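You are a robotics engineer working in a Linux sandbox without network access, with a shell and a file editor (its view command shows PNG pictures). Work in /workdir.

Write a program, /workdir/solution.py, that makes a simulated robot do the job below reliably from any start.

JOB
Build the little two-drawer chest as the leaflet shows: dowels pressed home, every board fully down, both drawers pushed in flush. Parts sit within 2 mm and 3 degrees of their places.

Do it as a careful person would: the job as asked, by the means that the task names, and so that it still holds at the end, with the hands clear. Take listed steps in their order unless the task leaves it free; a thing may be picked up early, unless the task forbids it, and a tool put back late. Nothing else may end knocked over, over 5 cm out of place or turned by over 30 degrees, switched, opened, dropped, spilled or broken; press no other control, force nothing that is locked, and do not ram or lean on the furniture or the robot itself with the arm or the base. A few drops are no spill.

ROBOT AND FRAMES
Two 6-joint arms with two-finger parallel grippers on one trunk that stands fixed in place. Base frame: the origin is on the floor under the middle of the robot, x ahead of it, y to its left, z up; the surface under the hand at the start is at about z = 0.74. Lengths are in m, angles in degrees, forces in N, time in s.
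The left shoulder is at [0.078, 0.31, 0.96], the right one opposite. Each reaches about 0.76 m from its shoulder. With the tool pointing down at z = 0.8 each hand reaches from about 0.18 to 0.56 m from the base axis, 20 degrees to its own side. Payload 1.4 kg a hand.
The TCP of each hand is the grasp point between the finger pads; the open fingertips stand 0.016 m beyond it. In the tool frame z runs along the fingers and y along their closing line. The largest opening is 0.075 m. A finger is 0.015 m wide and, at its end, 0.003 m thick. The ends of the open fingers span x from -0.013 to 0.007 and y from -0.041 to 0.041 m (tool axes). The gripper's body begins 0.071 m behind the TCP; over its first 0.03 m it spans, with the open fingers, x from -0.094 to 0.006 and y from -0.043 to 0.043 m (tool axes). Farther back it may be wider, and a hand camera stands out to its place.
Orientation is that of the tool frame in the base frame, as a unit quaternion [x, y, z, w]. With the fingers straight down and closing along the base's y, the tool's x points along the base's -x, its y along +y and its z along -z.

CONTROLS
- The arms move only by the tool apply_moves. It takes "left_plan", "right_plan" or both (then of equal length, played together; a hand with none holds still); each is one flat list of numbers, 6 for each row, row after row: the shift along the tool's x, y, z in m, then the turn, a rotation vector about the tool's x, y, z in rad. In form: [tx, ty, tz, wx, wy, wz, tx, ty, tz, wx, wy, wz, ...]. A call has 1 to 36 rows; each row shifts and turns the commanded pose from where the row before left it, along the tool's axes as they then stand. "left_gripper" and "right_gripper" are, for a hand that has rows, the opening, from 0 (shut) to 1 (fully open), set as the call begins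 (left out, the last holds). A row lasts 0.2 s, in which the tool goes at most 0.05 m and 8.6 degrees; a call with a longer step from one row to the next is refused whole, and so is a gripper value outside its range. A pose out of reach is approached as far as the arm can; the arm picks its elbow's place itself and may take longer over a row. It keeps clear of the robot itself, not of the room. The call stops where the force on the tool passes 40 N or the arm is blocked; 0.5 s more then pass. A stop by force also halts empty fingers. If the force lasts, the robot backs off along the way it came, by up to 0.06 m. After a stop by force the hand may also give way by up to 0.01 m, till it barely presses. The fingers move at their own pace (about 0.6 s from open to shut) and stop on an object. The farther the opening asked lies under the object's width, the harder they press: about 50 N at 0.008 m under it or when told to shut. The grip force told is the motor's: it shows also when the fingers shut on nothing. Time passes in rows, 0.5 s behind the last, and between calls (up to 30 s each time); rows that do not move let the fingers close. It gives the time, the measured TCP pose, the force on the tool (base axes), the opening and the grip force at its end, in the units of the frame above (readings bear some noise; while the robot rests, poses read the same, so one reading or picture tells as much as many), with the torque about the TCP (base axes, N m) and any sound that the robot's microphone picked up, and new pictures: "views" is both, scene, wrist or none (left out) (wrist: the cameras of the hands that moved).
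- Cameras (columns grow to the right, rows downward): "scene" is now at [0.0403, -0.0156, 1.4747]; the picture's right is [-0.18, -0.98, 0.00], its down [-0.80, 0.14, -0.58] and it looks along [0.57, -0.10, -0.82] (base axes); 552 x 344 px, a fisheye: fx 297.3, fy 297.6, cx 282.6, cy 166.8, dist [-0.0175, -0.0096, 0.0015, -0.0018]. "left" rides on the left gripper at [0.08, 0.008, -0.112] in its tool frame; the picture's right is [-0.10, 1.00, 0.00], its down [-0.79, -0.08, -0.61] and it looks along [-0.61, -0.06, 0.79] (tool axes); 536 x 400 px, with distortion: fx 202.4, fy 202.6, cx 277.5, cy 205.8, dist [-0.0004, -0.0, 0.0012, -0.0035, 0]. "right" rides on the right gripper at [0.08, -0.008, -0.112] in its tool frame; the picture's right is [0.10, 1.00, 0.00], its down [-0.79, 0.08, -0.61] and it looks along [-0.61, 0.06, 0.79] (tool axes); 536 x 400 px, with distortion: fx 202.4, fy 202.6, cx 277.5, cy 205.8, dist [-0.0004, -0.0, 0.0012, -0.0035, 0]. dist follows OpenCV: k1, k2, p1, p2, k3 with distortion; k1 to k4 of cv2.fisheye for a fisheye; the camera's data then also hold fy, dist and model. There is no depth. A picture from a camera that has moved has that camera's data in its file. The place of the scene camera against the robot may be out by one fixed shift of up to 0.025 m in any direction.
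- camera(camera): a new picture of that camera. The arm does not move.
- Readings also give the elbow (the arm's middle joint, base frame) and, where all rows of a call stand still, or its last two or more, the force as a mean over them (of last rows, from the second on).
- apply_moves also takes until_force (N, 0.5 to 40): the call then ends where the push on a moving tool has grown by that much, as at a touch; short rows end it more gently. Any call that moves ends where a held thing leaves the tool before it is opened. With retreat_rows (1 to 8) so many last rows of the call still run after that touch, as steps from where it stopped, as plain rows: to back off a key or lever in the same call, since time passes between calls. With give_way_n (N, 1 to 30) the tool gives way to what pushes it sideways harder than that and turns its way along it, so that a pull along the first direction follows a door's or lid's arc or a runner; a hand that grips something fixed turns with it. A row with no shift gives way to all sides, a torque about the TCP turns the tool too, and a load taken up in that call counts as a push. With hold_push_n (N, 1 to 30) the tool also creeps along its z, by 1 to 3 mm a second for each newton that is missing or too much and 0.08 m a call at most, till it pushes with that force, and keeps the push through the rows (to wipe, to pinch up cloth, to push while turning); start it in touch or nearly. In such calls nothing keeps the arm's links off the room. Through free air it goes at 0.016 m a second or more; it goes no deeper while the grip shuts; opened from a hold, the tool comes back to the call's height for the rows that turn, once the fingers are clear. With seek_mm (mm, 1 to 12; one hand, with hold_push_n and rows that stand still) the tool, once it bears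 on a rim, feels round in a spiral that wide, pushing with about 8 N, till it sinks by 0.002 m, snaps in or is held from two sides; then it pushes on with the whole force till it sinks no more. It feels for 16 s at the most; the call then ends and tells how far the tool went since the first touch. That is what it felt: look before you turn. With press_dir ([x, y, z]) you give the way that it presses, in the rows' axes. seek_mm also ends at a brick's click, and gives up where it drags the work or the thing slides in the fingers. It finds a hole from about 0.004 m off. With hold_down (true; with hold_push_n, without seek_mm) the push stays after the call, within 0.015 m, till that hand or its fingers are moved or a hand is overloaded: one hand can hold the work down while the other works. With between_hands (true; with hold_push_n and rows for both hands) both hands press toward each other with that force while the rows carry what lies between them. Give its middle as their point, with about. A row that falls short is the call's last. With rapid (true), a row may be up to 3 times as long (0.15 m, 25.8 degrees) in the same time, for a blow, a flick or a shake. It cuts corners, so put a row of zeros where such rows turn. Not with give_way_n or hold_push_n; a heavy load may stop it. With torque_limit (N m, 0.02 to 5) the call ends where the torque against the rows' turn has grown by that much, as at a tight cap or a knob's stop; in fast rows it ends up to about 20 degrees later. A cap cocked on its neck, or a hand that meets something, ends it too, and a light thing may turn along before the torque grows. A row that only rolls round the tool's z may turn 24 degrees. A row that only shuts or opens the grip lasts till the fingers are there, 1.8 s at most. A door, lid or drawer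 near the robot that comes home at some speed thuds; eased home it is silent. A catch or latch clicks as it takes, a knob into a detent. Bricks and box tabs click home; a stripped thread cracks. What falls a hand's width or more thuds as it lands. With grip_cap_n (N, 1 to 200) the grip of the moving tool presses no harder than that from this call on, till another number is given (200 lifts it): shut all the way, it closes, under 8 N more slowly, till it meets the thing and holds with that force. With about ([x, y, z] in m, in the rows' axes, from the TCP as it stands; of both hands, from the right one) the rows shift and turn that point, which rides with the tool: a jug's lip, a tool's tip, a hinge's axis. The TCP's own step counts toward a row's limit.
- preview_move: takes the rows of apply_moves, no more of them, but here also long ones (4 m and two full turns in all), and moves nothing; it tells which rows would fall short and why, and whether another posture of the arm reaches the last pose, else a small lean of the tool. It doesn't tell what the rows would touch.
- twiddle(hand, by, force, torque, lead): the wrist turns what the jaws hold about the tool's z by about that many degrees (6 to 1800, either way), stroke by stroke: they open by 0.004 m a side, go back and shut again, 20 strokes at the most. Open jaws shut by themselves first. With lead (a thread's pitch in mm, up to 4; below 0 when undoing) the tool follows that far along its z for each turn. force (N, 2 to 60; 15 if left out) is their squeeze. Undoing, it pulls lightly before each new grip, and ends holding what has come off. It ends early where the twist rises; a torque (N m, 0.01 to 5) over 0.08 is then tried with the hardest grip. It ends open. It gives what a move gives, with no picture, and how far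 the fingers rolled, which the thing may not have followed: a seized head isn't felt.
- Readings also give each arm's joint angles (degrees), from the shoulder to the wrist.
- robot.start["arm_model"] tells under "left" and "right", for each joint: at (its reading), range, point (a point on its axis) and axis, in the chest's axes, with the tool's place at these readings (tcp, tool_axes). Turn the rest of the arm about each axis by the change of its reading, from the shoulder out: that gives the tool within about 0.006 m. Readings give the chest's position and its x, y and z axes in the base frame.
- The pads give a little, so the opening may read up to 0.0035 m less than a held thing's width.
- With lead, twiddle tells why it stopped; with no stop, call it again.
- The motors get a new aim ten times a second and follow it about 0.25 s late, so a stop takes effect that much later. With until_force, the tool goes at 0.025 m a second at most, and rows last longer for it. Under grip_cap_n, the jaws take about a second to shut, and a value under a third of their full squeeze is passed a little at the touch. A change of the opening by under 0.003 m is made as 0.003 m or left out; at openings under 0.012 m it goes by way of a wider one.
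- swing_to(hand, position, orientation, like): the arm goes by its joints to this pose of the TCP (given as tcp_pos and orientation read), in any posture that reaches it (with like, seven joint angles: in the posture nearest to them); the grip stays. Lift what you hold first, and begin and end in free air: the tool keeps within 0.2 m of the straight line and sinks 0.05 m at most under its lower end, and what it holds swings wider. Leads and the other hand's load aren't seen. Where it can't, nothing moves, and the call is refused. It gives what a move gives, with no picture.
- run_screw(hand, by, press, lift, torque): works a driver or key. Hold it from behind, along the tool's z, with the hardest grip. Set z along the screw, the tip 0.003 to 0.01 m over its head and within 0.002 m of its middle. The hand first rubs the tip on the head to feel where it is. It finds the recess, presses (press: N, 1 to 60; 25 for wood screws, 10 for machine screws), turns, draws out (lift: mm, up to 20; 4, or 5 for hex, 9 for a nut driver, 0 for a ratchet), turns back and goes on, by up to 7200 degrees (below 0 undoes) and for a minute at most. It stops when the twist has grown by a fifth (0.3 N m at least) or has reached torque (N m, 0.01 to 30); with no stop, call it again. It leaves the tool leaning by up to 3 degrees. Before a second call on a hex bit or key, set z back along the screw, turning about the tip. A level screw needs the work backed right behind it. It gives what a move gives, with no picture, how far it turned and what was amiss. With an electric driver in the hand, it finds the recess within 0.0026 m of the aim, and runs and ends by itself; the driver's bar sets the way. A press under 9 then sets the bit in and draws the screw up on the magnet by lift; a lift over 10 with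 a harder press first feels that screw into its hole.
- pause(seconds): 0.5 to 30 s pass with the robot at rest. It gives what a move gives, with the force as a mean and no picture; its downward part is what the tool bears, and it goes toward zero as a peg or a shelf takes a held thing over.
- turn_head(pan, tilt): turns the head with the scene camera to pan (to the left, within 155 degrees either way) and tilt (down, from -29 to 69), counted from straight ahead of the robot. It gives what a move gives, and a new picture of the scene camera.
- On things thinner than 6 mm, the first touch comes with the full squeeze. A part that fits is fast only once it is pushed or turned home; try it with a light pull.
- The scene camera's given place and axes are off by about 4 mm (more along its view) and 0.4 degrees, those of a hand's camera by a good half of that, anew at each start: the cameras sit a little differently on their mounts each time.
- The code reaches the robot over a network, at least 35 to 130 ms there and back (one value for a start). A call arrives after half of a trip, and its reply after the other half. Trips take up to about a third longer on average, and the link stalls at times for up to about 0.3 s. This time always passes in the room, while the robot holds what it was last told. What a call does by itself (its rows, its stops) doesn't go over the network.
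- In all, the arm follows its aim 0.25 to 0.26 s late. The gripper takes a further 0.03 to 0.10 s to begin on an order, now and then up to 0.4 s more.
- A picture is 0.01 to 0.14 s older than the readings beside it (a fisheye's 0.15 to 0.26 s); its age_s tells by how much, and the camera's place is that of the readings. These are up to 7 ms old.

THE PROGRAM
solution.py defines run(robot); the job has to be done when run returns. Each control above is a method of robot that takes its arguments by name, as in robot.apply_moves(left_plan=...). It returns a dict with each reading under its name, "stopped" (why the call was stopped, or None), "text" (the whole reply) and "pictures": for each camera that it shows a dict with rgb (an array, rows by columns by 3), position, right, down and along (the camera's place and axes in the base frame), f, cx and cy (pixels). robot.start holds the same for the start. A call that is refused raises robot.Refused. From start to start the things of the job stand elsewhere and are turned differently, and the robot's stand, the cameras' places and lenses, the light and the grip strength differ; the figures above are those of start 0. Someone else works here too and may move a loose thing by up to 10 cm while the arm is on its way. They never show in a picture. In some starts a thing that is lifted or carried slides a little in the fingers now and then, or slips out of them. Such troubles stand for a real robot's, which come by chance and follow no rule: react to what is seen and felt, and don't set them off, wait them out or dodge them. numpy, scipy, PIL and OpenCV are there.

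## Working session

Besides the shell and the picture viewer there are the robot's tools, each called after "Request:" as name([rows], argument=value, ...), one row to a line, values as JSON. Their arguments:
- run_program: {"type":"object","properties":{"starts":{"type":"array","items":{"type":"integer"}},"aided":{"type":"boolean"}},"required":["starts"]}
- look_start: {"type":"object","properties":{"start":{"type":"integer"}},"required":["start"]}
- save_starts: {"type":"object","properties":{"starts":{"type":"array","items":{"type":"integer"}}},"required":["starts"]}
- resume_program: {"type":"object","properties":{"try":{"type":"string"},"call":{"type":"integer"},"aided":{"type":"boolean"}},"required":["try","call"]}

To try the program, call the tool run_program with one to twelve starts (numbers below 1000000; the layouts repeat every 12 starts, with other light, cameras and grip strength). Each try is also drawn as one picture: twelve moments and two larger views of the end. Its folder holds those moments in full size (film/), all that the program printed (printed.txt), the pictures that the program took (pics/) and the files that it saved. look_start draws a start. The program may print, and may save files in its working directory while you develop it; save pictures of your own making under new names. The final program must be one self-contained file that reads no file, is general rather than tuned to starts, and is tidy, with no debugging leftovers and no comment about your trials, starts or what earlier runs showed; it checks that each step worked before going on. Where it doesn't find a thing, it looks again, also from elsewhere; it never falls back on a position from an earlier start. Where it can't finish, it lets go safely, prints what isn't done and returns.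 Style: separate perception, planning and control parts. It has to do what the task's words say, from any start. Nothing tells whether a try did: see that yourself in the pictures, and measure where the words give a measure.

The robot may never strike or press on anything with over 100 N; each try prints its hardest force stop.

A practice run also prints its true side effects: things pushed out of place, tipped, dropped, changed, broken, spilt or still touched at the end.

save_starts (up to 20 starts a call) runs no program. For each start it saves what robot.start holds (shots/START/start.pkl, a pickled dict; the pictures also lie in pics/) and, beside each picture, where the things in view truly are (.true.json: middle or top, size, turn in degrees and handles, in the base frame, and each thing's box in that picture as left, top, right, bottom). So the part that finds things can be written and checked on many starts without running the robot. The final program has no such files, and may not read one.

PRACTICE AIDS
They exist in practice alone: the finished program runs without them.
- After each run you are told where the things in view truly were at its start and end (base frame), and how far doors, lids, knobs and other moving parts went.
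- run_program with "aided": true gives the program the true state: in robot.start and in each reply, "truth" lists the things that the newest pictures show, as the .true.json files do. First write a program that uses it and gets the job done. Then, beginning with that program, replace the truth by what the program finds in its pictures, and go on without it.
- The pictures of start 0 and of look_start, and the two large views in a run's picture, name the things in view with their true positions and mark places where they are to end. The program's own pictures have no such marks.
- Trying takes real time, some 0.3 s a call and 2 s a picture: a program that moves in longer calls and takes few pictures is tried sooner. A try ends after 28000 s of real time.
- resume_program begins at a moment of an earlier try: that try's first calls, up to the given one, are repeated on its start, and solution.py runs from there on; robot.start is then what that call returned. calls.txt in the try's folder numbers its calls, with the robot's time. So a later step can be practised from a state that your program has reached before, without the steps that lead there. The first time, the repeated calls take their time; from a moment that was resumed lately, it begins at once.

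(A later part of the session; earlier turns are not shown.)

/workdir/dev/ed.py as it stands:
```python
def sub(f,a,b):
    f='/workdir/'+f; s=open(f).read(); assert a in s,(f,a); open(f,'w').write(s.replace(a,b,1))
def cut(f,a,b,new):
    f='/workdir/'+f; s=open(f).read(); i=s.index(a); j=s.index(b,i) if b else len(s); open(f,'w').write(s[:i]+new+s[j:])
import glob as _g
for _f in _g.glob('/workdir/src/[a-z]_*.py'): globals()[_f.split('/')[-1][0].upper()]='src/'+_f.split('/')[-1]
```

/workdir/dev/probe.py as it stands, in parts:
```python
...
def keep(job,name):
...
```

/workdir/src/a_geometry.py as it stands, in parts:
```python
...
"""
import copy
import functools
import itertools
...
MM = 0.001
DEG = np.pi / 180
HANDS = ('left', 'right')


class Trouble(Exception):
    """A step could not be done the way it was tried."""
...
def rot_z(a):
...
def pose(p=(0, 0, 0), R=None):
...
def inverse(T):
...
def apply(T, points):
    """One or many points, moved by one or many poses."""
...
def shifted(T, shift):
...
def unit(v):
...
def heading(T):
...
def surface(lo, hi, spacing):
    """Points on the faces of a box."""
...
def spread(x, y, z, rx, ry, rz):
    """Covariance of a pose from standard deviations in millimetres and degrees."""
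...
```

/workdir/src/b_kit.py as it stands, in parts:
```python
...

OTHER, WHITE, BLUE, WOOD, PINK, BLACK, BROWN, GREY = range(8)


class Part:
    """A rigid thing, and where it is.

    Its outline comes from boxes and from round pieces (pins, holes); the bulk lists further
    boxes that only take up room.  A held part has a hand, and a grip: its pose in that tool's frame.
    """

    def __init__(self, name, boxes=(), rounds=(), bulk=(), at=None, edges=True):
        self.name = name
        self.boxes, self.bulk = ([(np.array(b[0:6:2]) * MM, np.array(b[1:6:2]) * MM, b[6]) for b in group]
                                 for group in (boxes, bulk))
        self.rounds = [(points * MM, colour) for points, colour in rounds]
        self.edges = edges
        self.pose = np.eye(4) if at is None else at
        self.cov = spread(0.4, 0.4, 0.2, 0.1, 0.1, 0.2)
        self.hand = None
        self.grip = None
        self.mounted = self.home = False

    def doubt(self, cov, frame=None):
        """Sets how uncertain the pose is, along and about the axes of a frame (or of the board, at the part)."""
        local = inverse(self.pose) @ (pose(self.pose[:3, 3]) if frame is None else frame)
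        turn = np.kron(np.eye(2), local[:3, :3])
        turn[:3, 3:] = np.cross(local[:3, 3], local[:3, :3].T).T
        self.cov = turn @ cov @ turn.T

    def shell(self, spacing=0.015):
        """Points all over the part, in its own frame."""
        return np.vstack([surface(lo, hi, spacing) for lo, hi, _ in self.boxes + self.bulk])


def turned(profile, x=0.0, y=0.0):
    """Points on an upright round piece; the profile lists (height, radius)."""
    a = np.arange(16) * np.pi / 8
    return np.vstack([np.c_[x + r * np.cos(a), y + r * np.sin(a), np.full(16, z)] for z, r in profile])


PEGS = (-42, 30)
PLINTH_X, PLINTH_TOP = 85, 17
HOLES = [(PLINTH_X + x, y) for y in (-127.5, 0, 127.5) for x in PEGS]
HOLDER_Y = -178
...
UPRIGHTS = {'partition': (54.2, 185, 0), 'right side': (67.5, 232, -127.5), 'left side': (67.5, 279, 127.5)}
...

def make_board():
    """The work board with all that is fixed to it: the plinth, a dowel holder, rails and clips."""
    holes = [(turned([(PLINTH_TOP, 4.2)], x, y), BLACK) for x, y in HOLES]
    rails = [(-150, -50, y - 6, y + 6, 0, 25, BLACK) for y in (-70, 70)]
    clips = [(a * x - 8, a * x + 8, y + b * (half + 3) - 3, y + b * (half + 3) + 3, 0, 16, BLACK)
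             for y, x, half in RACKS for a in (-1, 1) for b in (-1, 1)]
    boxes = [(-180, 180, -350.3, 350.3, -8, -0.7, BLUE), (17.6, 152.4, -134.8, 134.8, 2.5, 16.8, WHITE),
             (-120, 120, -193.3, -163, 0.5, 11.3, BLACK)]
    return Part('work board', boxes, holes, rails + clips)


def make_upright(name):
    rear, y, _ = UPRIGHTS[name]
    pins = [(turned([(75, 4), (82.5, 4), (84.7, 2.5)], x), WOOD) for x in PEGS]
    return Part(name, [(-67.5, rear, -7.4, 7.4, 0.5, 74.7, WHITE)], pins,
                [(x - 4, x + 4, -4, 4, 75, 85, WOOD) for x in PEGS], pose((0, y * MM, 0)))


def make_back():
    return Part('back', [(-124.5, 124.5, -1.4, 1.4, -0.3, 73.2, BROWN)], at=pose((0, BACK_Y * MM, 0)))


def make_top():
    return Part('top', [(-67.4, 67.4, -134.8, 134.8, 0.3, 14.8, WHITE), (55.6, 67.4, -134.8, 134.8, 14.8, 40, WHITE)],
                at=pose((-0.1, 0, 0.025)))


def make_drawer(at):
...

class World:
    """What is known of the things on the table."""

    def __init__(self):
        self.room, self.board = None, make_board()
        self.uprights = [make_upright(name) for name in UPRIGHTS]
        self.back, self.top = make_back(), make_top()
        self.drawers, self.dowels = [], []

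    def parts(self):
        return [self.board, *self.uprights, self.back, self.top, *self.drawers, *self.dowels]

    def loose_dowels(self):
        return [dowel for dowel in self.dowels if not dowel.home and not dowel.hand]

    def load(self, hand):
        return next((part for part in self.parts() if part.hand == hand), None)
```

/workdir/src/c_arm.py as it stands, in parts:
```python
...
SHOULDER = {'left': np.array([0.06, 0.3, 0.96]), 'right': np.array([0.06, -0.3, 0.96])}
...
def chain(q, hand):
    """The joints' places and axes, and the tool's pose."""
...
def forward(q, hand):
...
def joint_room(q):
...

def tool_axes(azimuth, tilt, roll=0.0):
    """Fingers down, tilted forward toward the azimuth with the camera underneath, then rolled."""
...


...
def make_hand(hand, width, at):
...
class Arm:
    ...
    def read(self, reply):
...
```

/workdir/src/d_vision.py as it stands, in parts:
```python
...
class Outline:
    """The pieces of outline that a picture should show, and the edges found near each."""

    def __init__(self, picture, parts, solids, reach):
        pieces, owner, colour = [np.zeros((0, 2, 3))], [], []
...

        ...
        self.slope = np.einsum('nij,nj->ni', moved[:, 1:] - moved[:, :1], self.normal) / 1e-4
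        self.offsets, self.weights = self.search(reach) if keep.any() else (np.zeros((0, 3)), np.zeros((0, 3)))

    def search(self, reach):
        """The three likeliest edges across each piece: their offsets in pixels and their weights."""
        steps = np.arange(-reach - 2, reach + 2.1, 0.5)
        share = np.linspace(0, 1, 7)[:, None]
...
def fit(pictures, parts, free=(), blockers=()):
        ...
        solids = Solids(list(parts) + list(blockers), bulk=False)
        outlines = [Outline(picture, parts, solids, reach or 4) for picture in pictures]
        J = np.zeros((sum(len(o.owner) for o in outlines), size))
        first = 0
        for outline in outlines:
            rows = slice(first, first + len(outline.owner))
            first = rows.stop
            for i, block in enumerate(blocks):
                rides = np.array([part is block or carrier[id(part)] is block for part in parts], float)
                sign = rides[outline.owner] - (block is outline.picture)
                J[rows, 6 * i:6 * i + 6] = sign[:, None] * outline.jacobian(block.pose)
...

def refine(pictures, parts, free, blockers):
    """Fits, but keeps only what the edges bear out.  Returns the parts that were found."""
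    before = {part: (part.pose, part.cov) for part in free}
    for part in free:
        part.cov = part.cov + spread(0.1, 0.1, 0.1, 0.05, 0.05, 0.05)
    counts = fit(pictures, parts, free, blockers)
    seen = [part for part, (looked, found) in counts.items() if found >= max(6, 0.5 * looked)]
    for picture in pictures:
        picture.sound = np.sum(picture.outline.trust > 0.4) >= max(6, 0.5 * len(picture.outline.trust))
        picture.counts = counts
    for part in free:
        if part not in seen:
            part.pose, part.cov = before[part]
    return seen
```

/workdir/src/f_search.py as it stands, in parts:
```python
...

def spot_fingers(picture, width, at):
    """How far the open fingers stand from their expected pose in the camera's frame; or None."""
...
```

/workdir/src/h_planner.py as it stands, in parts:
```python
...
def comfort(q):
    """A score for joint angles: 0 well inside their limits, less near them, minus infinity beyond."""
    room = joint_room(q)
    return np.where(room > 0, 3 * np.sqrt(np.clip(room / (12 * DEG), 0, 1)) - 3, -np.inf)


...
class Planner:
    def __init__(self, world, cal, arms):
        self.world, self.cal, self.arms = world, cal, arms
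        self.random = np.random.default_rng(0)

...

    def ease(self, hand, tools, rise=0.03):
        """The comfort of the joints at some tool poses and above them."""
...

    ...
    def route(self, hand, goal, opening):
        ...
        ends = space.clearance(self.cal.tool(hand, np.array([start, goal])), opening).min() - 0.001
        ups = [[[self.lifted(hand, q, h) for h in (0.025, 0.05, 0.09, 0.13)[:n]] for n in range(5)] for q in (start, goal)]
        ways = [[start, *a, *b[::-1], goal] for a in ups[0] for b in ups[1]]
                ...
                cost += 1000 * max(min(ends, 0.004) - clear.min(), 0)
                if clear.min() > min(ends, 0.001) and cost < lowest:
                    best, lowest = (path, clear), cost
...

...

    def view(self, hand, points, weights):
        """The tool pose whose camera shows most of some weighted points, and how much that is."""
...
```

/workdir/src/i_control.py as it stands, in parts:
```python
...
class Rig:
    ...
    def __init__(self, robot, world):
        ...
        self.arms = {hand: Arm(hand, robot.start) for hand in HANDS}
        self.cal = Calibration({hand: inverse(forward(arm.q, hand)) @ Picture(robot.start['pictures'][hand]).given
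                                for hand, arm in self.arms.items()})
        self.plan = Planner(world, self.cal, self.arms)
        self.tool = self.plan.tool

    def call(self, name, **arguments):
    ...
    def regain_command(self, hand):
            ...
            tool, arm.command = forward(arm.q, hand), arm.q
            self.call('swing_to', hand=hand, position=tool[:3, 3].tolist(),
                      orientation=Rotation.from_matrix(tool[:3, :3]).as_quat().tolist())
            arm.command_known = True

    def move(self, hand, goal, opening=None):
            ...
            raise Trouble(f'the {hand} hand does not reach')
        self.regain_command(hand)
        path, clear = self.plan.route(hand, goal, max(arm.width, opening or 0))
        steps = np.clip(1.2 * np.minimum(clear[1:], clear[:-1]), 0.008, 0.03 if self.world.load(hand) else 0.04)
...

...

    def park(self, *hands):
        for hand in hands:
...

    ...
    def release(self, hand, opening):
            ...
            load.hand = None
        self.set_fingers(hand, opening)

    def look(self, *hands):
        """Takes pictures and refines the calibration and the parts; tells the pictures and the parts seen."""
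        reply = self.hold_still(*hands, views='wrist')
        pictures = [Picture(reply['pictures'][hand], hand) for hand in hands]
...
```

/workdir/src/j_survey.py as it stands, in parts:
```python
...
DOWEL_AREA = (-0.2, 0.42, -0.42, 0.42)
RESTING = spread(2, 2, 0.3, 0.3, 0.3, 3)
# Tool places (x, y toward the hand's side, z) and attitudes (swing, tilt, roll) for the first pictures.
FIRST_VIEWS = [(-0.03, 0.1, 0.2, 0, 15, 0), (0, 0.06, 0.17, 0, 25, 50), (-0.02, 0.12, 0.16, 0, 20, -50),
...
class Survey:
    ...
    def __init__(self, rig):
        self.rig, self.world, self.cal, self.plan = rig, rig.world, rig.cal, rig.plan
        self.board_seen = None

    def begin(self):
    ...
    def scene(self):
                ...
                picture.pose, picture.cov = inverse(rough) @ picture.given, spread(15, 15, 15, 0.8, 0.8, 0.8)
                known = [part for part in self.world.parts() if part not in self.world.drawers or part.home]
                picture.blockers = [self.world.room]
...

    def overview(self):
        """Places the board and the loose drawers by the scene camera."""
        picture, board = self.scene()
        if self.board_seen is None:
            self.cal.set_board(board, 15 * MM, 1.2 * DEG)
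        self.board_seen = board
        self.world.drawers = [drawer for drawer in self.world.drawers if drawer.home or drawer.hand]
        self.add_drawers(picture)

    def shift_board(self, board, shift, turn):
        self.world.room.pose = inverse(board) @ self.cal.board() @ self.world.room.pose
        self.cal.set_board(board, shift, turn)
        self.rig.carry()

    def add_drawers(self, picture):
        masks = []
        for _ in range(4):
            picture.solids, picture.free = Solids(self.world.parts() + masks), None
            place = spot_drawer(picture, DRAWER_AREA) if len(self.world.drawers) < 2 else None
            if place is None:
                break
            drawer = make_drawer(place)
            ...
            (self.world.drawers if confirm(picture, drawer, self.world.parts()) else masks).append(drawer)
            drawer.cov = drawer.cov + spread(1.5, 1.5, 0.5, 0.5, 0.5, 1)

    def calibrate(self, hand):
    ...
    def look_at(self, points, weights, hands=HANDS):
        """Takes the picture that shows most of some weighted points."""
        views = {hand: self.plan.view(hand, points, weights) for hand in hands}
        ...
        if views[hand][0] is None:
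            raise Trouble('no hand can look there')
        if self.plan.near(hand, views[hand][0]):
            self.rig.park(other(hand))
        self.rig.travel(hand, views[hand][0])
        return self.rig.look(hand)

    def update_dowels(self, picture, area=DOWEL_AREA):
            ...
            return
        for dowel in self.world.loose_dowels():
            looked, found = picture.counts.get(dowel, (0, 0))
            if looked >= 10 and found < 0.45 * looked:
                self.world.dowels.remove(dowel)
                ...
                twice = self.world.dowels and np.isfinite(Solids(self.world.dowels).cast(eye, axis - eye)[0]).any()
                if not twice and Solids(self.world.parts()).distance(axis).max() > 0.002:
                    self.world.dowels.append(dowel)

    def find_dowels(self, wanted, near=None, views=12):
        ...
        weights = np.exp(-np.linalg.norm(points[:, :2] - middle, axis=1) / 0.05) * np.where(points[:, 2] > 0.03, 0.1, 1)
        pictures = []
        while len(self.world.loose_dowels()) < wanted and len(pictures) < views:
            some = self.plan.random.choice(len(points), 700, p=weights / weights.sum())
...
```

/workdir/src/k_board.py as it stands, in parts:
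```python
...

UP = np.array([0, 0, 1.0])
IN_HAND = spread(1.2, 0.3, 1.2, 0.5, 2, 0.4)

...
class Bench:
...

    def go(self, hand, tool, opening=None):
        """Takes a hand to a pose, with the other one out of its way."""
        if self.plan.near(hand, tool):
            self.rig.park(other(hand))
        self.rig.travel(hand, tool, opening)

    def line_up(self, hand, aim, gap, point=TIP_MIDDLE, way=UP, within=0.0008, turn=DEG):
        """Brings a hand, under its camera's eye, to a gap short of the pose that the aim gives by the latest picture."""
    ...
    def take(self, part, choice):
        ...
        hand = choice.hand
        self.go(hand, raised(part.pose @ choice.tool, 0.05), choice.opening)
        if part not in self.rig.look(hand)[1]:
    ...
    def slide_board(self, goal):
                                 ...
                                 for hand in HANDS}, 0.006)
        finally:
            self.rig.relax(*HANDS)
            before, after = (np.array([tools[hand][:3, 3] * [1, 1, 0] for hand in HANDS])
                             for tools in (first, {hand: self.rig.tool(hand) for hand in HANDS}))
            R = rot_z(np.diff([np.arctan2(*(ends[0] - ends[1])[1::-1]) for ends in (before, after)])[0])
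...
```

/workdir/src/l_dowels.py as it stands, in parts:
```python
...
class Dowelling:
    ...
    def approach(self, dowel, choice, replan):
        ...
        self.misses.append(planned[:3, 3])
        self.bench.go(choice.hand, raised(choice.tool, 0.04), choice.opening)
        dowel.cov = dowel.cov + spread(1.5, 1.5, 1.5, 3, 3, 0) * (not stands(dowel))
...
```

```bash
cd /workdir; python3 --version; cp -r src tmp/src_ctx_before_chest; cat > /tmp/e.py <<'E'
exec(open('/workdir/dev/ed.py').read())
# ---------------- kit
sub(B,'''OTHER, WHITE, BLUE, WOOD, PINK, BLACK, BROWN, GREY = range(8)
''','''OTHER, WHITE, BLUE, WOOD, PINK, BLACK, BROWN, GREY = range(8)
RESTING = spread(1.5, 1.5, 0.1, 0.05, 0.05, 0.8)
''')
cut(B,'class Part:','def turned','''class Part:
    """A rigid thing, and where it is.

    Its outline comes from boxes and from round pieces (pins, holes); the bulk lists further
    boxes that only take up room.  The play is the covariance of the ways in which it can shift.
    A held part has a hand, and a grip: its pose in that tool's frame.
    """

    def __init__(self, name, boxes=(), rounds=(), bulk=(), at=None, edges=True):
        self.name = name
        self.boxes, self.bulk = ([(np.array(b[0:6:2]) * MM, np.array(b[1:6:2]) * MM, b[6]) for b in group]
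                                 for group in (boxes, bulk))
        self.rounds = [(points * MM, colour) for points, colour in rounds]
        self.edges = edges
        self.pose = self.taken_from = np.eye(4) if at is None else at
        self.cov, self.play = spread(0.4, 0.4, 0.2, 0.1, 0.1, 0.2), RESTING
        self.hand = self.grip = None
        self.mounted = self.home = self.lost = False

    def doubt(self, play, frame=None):
        """Sets how uncertain the pose is, along and about the axes of a frame (or of the board, at the part)."""
        local = inverse(self.pose) @ (pose(self.pose[:3, 3]) if frame is None else frame)
        turn = np.kron(np.eye(2), local[:3, :3])
        turn[:3, 3:] = np.cross(local[:3, 3], local[:3, :3].T).T
        self.cov = self.play = turn @ play @ turn.T

    def stir(self, size):
        """Allows for the part having shifted by so many times its play."""
        self.cov = self.cov + size ** 2 * self.play

    def rest(self, level):
        """Takes the part to stand upright on a level."""
        self.pose = pose([*self.pose[:2, 3], level], rot_z(heading(self.pose)))
        self.doubt(RESTING)

    def at(self, place):
        """A copy at another pose."""
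        twin = copy.copy(self)
        twin.pose = place
        return twin

    def shell(self, spacing=0.015):
        """Points all over the part, in its own frame."""
        return np.vstack([surface(lo, hi, spacing) for lo, hi, _ in self.boxes + self.bulk])


''')
sub(B,'''PLINTH_X, PLINTH_TOP = 85, 17
HOLES = [(PLINTH_X + x, y) for y in (-127.5, 0, 127.5) for x in PEGS]''','''PLINTH_TOP = 17
HOLES = [(x, y) for y in (-127.5, 0, 127.5) for x in PEGS]''')
cut(B,'def make_board():','def make_upright','''def make_board():
    """The work board with all that is fixed to it: a dowel holder, rails and clips."""
    rails = [(-150, -50, y - 6, y + 6, 0, 25, BLACK) for y in (-70, 70)]
    clips = [(a * x - 8, a * x + 8, y + b * (half + 3) - 3, y + b * (half + 3) + 3, 0, 16, BLACK)
             for y, x, half in RACKS for a in (-1, 1) for b in (-1, 1)]
    boxes = [(-180, 180, -350.3, 350.3, -8, -0.7, BLUE), (-120, 120, -193.3, -163, 0.5, 11.3, BLACK)]
    return Part('work board', boxes, bulk=rails + clips)


class Chest(Part):
    """The plinth with all that has come home on it; its frame is under the plinth's middle."""

    def __init__(self):
        holes = [(turned([(PLINTH_TOP, 4.2)], x, y), BLACK) for x, y in HOLES]
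        super().__init__('chest', [(-67.4, 67.4, -134.8, 134.8, 2.5, 16.8, WHITE)], holes, at=pose((0.085, 0, 0)))

    def join(self, part, place):
        """Makes a part a piece of the chest, at a place in its frame."""
        boxes, bulk = ([(*np.sort(apply(place, [lo, hi]), axis=0), colour) for lo, hi, colour in group]
                       for group in (part.boxes, part.bulk))
        bare = [(points, colour) for points, colour in self.rounds
                if not any(np.all((lo < points.mean(axis=0)) & (points.mean(axis=0) < hi)) for lo, hi, _ in boxes + bulk)]
        self.rounds = bare + [(apply(place, points), colour) for points, colour in part.rounds]
        self.boxes, self.bulk, part.home = self.boxes + boxes, self.bulk + bulk, True


''')
cut(B,'class World:',None,'''class World:
    """What is known of the things on the table."""

    def __init__(self):
        self.room, self.board, self.chest = None, make_board(), Chest()
        self.uprights = [make_upright(name) for name in UPRIGHTS]
        self.back, self.top = make_back(), make_top()
        self.drawers, self.dowels = [], []

    def parts(self):
        """The work board, and all that can move on it."""
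        parts = [self.board, self.chest, *self.uprights, self.back, self.top, *self.drawers, *self.dowels]
        return [part for part in parts if not part.home]

    def loose_dowels(self):
        return [dowel for dowel in self.dowels if not dowel.home and not dowel.hand]

    def load(self, hand):
        return next((part for part in self.parts() if part.hand == hand), None)
''')
sub(A,"HANDS = ('left', 'right')","HANDS = ('left', 'right')\nUP = np.array([0, 0, 1.0])")
sub(K,"UP = np.array([0, 0, 1.0])\n","")
sub(A,"import copy\n","import contextlib\nimport copy\n")
# ---------------- vision
sub(D,'''        self.offsets, self.weights = self.search(reach) if keep.any() else (np.zeros((0, 3)), np.zeros((0, 3)))

    def search(self, reach):
        """The three likeliest edges across each piece: their offsets in pixels and their weights."""
''','''        self.trust = np.zeros(len(self.owner))

    def search(self, reach):
        """The four likeliest edges across each piece: their offsets in pixels and their weights."""
        if len(self.owner) == 0:
            return np.zeros((0, 4)), np.zeros((0, 4))
''')
sub(D,'''    """The pieces of outline that a picture should show, and the edges found near each."""

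    def __init__(self, picture, parts, solids, reach):''','''    """The pieces of outline that a picture should show of some parts."""

    def __init__(self, picture, parts, solids):''')
sub(D,"Outline(picture, parts, solids, reach or 4)","Outline(picture, parts, solids)")
sub(D,'''            for outline in outlines:
                if reach > 4 and len(outline.owner):
                    outline.offsets, outline.weights = outline.search(reach)
        offsets, weights, noise = (np.concatenate([getattr(o, key) for o in outlines])
                                   for key in ('offsets', 'weights', 'noise'))
''','''        offsets, weights = map(np.concatenate, zip(*(outline.search(reach) for outline in outlines)))
        noise = np.concatenate([outline.noise for outline in outlines])
''')
cut(D,'def refine(',None,'''def refine(pictures, parts, free, blockers):
    """Fits, but keeps only what the edges bear out.  Returns the parts that were found."""
    before = {part: (part.pose, part.cov) for part in free}
    for part in free:
        part.stir(0.1)
    counts = fit(pictures, parts, free, blockers)
    seen = [part for part, (looked, found) in counts.items() if found >= max(6, 0.5 * looked)]
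    for picture in pictures:
        found = (picture.outline.trust > 0.4) & np.array([part in seen for part in parts])[picture.outline.owner]
        picture.sound, picture.counts = found.sum() >= max(6, 0.36 * len(found)), counts
    for part in free:
        if part not in seen:
            part.pose, part.cov = before[part]
    return seen


def seek(pictures, part, others):
    """A clearly better pose, somewhat further afield, for a part whose outline was hardly found; or None."""
    looked, found = pictures[0].counts[part]
    if part.boxes and looked >= 14 and found < 0.68 * looked:
        for size in (3, 9):
            twin = part.at(part.pose)
            twin.stir(size)
            wanted, got = fit(list(map(copy.copy, pictures)), [twin], [twin], list(map(copy.copy, others)))[twin]
            if got > max(0.58 * wanted, 1.15 * found + 4):
                return twin.pose
    return None


def observe(pictures, parts, blockers):
    """Refines the cameras and all parts but the first; does so anew if one of them has strayed."""
    before = [(thing, thing.pose, thing.cov) for thing in pictures + parts + blockers]
    seen = refine(pictures, parts, parts[1:], blockers)
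    places = {part: seek(pictures, part, [rest for rest in parts if rest is not part] + blockers) for part in parts[1:]}
    strays = {part: place for part, place in places.items() if place is not None}
    if strays:
        for thing, place, cov in before:
            thing.pose, thing.cov = strays.get(thing, place), cov
        for part in strays:
            part.stir(1)
        seen = refine(pictures, parts, parts[1:], blockers)
    for part, (looked, found) in pictures[0].counts.items():
        missing = looked >= 25 and found < 0.3 * looked and all(picture.sound for picture in pictures)
        part.lost = bool(part.boxes) and part not in seen and (part.lost or missing)
    return seen


def foresee(picture, part, base, blockers):
    """How uncertain the corners of a part would be against a base, going by one picture that is yet to be taken."""
    outline = Outline(picture, [part, base], Solids([part, base, *blockers], bulk=False))
    noise = np.hypot(outline.noise, 0.3 * MM * np.linalg.norm(outline.slope, axis=1))
    J = outline.jacobian(part.pose) / (noise * np.where(outline.sides[:, 0] == outline.sides[:, 1], 2, 1))[:, None]
    prior = np.linalg.inv(spread(3, 3, 3, 1.5, 1.5, 1.5))
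    cov = sum(np.linalg.inv(J[outline.owner == i].T @ J[outline.owner == i] + prior) for i in (0, 1))
    levers = np.array([np.c_[np.eye(3), np.cross(np.eye(3), corner).T] for corner in part.shell(1.0)])
    return np.sqrt(np.einsum('nij,jk,nik->n', levers, cov, levers).mean())
''')
E
python3 /tmp/e.py; grep -n "trust" src/d_vision.py | head -20
```

```text
Python 3.13.15
215:        self.trust = np.zeros(len(self.owner))
265:                trust = support[rows, choice] / (support.sum(axis=1) + 0.12)
266:                scale = trust / (noise ** 2 + max(width - 0.7, 0) ** 2)
269:        score = 3 * trust.sum() - 0.5 * (step - mean) @ prior @ (step - mean)
271:            best = score, step, information, trust
304:            trust, information = np.zeros(0), 0
314:        step, information, trust = solve_offsets(J, offsets, weights, noise, -total, cov, widths, starts)
330:        outline.trust = trust[first:first + len(outline.owner)]
333:    return {part: (int(np.sum(owner == i)), int(np.sum(trust[owner == i] > 0.4))) for i, part in enumerate(parts)}
344:        found = (picture.outline.trust > 0.4) & np.array([part in seen for part in parts])[picture.outline.owner]
```

```bash
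cd /workdir; cat > /tmp/e.py <<'E'
exec(open('/workdir/dev/ed.py').read())
sub(C,'''def tool_axes(azimuth''','''def skeleton(q, hand):
    """Points along an arm's two long links, and then along its wrist and hand."""
    places, _, tool = chain(q, hand)
    joints = np.vstack([places[1:5], apply(tool, [[-0.044, 0, -0.04]])])
    return np.vstack([np.linspace(joints[:-1], joints[1:], 6, axis=1).reshape(-1, 3), apply(tool, [[0.07, 0, -0.125]])])


def elbow_room(one, another):
    """How much more room than they need the long links of two skeletons leave for the other arm."""
    gaps = np.linalg.norm(one[:, None] - another, axis=2)
    return min(gaps[:12].min(), gaps[:, :12].min()) - 0.125


def tool_axes(azimuth''')
sub(H,'''    """A score for joint angles: 0 well inside their limits, less near them, minus infinity beyond."""
    room = joint_room(q)
    return np.where(room > 0, 3 * np.sqrt(np.clip(room / (12 * DEG), 0, 1)) - 3, -np.inf)''','''    """A score for joint angles: 0 well inside their limits, less near them or at full stretch, minus infinity beyond."""
    room, stretch = joint_room(q), np.maximum(55 - q[..., 2] / DEG, 0)
    return np.where(room > 0, 3 * np.sqrt(np.clip(room / (12 * DEG), 0, 1)) - 3 - 0.03 * stretch, -np.inf)''')
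sub(H,'''    def __init__(self, world, cal, arms):
        self.world, self.cal, self.arms = world, cal, arms
''','''    def __init__(self, world, cal, arms, lenses):
        self.world, self.cal, self.arms, self.lenses = world, cal, arms, lenses
''')
sub(H,'''    def ease(self, hand''','''    def apart(self, hand, joints):
        """The least room between the arms while one of them goes through some joint angles."""
        beside = skeleton(self.arms[other(hand)].q, other(hand))
        return min(elbow_room(skeleton(q, hand), beside) for q in joints)

    def withdrawal(self, hand):
        """A pose a few centimetres off to which a hand gets clear of everything by the freest way."""
        tool = self.tool(hand)
        ways = unit([UP + back * -tool[:3, 2] + aside * tool[:3, 0] + 1e-3 for back in (0, 1, 4) for aside in (0, -1, 1, -3, 3)])
        tools = np.array([[shifted(tool, length * way) for way in ways] for length in (0.006, 0.018, 0.035)])
        clear = self.space(hand).clearance(tools, self.arms[hand].width, 0.02).sum(axis=0)
        return tools[-1, np.argmax(clear + 0.01 * ways[:, 2] + np.minimum(joint_room(self.cal.joints(hand, tools[-1])), 0))]

    def ease(self, hand''')
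sub(H,'''        ups = [[[self.lifted''','''        apart = min(self.apart(hand, [start, goal]) - 0.002, 0)
        ups = [[[self.lifted''')
sub(H,'''if clear.min() > min(ends, 0.001) and cost < lowest:''','''if clear.min() > min(ends, 0.001) and cost < lowest and self.apart(hand, path[::2]) > apart:''')
cut(H,'    def view(self, hand, points',None,'''    def viewpoints(self, hand, points, weights, obstacles):
        """Free tool poses whose camera frames some weighted points, and the points' worth from there; the best come first."""
        count, base = 700, self.cal.board()
        aims = points[self.random.choice(len(points), count, p=weights / weights.sum())]
        draws = self.random.uniform([-70, -10, -100, 0.12], [70, 55, 100, 0.27], (count, 4))
        seat = inverse(self.cal.fingers[hand])
        tools = []
        for aim, (swing, tilt, roll, distance) in zip(aims, draws):
            outward = aim - apply(inverse(base), SHOULDER[hand])
            R = tool_axes(np.arctan2(outward[1], outward[0]) + swing * DEG, tilt * DEG, roll * DEG)
            ray = unit([*self.random.uniform([-0.8, -0.6], [0.8, 0.6]), 1])
            tools.append(pose(aim - R @ apply(seat, distance * ray), R))
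        tools = np.array(tools)
        joints = self.cal.joints(hand, tools)
        tools, joints = (values[joint_room(joints) > 3 * DEG] for values in (tools, joints))
        local = apply(inverse(tools @ seat), points)
        framed = np.all(np.abs(local[..., :2]) < [1.15, 0.85] * local[..., 2:], axis=-1)
        worth = framed * weights * np.minimum(1, 0.18 / np.maximum(np.linalg.norm(local, axis=-1), 0.01)) ** 2
        worth *= np.exp(-0.15 * np.linalg.norm(joints - self.arms[hand].q, axis=1))[:, None]
        space = Space(obstacles, self.world.load(hand))
        for i in np.argsort(-worth.sum(axis=1)):
            if space.clearance(tools[i], self.arms[hand].width) > 0.02:
                yield tools[i], worth[i]

    def view(self, hand, points, weights):
        """The tool pose whose camera shows most of some weighted points, and how much that is."""
        best = None, 0
        for tool, worth in itertools.islice(self.viewpoints(hand, points, weights, self.things()), 40):
            if worth.sum() <= best[1]:
                break
            eye = (tool @ inverse(self.cal.fingers[hand]))[:3, 3]
            solids = Solids(self.things()[1:] + [make_hand(hand, self.arms[hand].width, tool)])
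            gain = worth[solids.cast(eye, points - eye)[0] > 0.98].sum()
            if gain > best[1]:
                best = tool, gain
        return best

    def vantage(self, hand, part, way=()):
        """The tool pose whose camera best tells how a part stands to the chest, and the doubt that is left.

        It keeps clear of the hand that holds the part, on their way through some places.
        """
        busy = [make_hand(part.hand, 0.03, place @ inverse(part.grip)) for place in (part.pose, *way)] if part.hand else []
        points, lens, best = apply(part.pose, part.shell(0.04)), copy.copy(self.lenses[hand]), (None, np.inf)
        options = self.viewpoints(hand, points, np.ones(len(points)), self.things() + busy + list(map(part.at, (part.pose, *way))))
        options = (tool for tool, _ in options if not part.hand or self.apart(hand, [self.cal.joints(hand, tool)]) > 0.03)
        for tool in itertools.islice(options, 50):
            lens.pose = tool @ inverse(self.cal.fingers[hand])
            blockers = self.things([part, self.world.chest]) + busy[:1] + [make_hand(hand, self.arms[hand].width, tool)]
            best = min(best, (tool, foresee(lens, part, self.world.chest, blockers)), key=lambda option: option[1])
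        return best
''')
# ---------------- control
sub(I,'''        self.cal = Calibration({hand: inverse(forward(arm.q, hand)) @ Picture(robot.start['pictures'][hand]).given
                                for hand, arm in self.arms.items()})
        self.plan = Planner(world, self.cal, self.arms)
        self.tool = self.plan.tool
''','''        lenses = {hand: Picture(robot.start['pictures'][hand], hand) for hand in HANDS}
        self.cal = Calibration({hand: inverse(forward(arm.q, hand)) @ lenses[hand].given for hand, arm in self.arms.items()})
        self.plan = Planner(world, self.cal, self.arms, lenses)
        self.tool = self.plan.tool
        self.onlooker = None
''')
sub(I,'''            self.call('swing_to', hand=hand, position=tool[:3, 3].tolist(),
                      orientation=Rotation.from_matrix(tool[:3, :3]).as_quat().tolist())
''','''            with contextlib.suppress(Trouble):
                self.call('swing_to', hand=hand, position=tool[:3, 3].tolist(),
                          orientation=Rotation.from_matrix(tool[:3, :3]).as_quat().tolist())
''')
sub(I,'''        self.regain_command(hand)
        path, clear = self.plan.route''','''        self.onlooker = None if hand == self.onlooker else self.onlooker
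        self.regain_command(hand)
        path, clear = self.plan.route''')
sub(I,'''        finally:
            self.forget_command(hand)
        return 'snap' in''','''        finally:
            self.forget_command(hand)
            self.world.chest.stir(1)
        return 'snap' in''')
sub(I,'''        self.set_fingers(hand, opening)

    def look''','''        self.set_fingers(hand, opening)
        self.world.chest.stir(0.5)

    def look''')
sub(I,'''        """Takes pictures and refines the calibration and the parts; tells the pictures and the parts seen."""
''','''        """Takes pictures, also with an onlooker's camera, and refines all by them; tells the pictures and the parts seen."""
        hands += (self.onlooker,) * (self.onlooker not in (None, *hands))
''')
sub(I,"seen = refine(pictures, parts, parts[1:], blockers)","seen = observe(pictures, parts, blockers)")
# ---------------- survey
sub(J,"RESTING = spread(2, 2, 0.3, 0.3, 0.3, 3)\n","")
sub(J,"known = [part for part in self.world.parts() if part not in self.world.drawers or part.home]","known = [part for part in self.world.parts() if not part.lost and not part.hand]")
cut(J,'    def overview(self):','    def shift_board','''    def overview(self):
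        """Places the board and the drawers by the scene camera."""
        picture, board = self.scene()
        self.cal.set_board(board, 15 * MM, 1.2 * DEG)
        self.add_drawers(picture)

    def relocate(self):
        """Looks over the whole board for the parts that are no longer where they were."""
        self.rig.park(*HANDS)
        picture = self.scene()[0]
        self.world.drawers = [drawer for drawer in self.world.drawers if not drawer.lost]
        for part in self.world.parts():
            if part.lost:
                place = track_down(picture, part, [rest for rest in self.world.parts() if rest is not part])
                if place is None:
                    raise Trouble(f'the {part.name} is nowhere to be seen')
                part.pose, part.lost = place, False
                part.stir(2)
        self.add_drawers(picture)

''')
sub(J,'''        self.board_seen = None
''','')
sub(J,'''            drawer.cov = drawer.cov + spread(1.5, 1.5, 0.5, 0.5, 0.5, 1)
''','''            drawer.rest(0)
            drawer.stir(2)
''')
sub(J,'''        """Takes the picture that shows most of some weighted points."""''','''        """Takes the picture that shows most of some weighted points; None if no hand can look there."""''')
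sub(J,'''            raise Trouble('no hand can look there')
        if self.plan.near(hand, views[hand][0]):
            self.rig.park(other(hand))
        self.rig.travel(hand, views[hand][0])
        return self.rig.look(hand)
''','''            return None
        self.rig.go(hand, views[hand][0])
        return self.rig.look(hand)[0][0]

    def watch(self, part, way):
        """Posts the free hand where its camera shows the chest and a held part on its way there."""
        hand = other(part.hand)
        tool = self.plan.vantage(hand, part, way)[0]
        if tool is not None:
            self.rig.travel(hand, tool)
            self.rig.onlooker = hand
        self.rig.look(part.hand)

    def inspect(self, part):
        """Measures how a part stands on the chest, and tells if it was seen."""
        views = {hand: self.plan.vantage(hand, part) for hand in HANDS}
        hand = min(HANDS, key=lambda hand: views[hand][1])
        if views[hand][0] is None:
            raise Trouble(f'no hand can look at the {part.name}')
        self.rig.go(hand, views[hand][0])
        part.stir(0.5)
        return part in self.rig.look(hand)[1]
''')
sub(J,'''                if not twice and Solids(self.world.parts()).distance(axis).max() > 0.002:
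''','''                # Next to a drawer, wood counts as a dowel only if the drawer itself has been made out.
                walled = any(Solids([drawer]).distance(axis).min() < (0.002 if looked < 1.7 * found else 0.02)
                             for drawer, (looked, found) in counts.items() if drawer in self.world.drawers)
                if not twice and not walled and Solids(self.world.parts()).distance(axis).max() > 0.002:
''')
sub(J,'''        for dowel in self.world.loose_dowels():
            looked, found = picture.counts.get(dowel, (0, 0))
''','''        counts = picture.counts
        for dowel in self.world.loose_dowels():
            looked, found = counts.get(dowel, (0, 0))
''')
cut(J,'        pictures = []\n        while len(self.world.loose_dowels())',None,'''        for _ in range(views):
            if len(self.world.loose_dowels()) >= wanted:
                break
            some = self.plan.random.choice(len(points), 700, p=weights / weights.sum())
            picture = self.look_at(points[some], np.ones(len(some)))
            if picture is None:
                weights[some] *= 0.1
            else:
                weights *= 1.02 - np.minimum(1, 1.5 * sight(picture, points)[1])
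                self.update_dowels(picture)
''')
sub(F,'''def spot_fingers(''','''def track_down(picture, part, others):
    """The pose, some way round its last one, at which a picture shows most of a part's outline; or None."""
    best = 10, None
    for x, y in itertools.product(np.arange(-0.1, 0.11, 0.025), repeat=2):
        twin = part.at(shifted(part.pose, (x, y, 0)))
        twin.doubt(spread(10, 10, 3, 0.5, 0.5, 10))
        if confirm(picture, twin, others):
            looked, found = picture.counts[twin]
            best = max(best, (2 * found - looked, twin.pose), key=lambda option: option[0])
    return best[1]


def spot_fingers(''')
sub(I,'''    def park(self, *hands):''','''    def go(self, hand, tool, opening=None):
        """Takes a hand to a pose, with the other one out of its way."""
        if self.plan.near(hand, tool):
            self.park(other(hand))
        self.travel(hand, tool, opening)

    def park(self, *hands):''')
cut(K,'    def go(self, hand, tool','    def line_up','')
import re
for f in (K,L,M,N):
    s=open('/workdir/'+f).read(); s=s.replace('self.bench.go(','self.rig.go(').replace('self.go(','self.rig.go('); open('/workdir/'+f,'w').write(s)
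E
python3 /tmp/e.py
```

```text
(no output)
```

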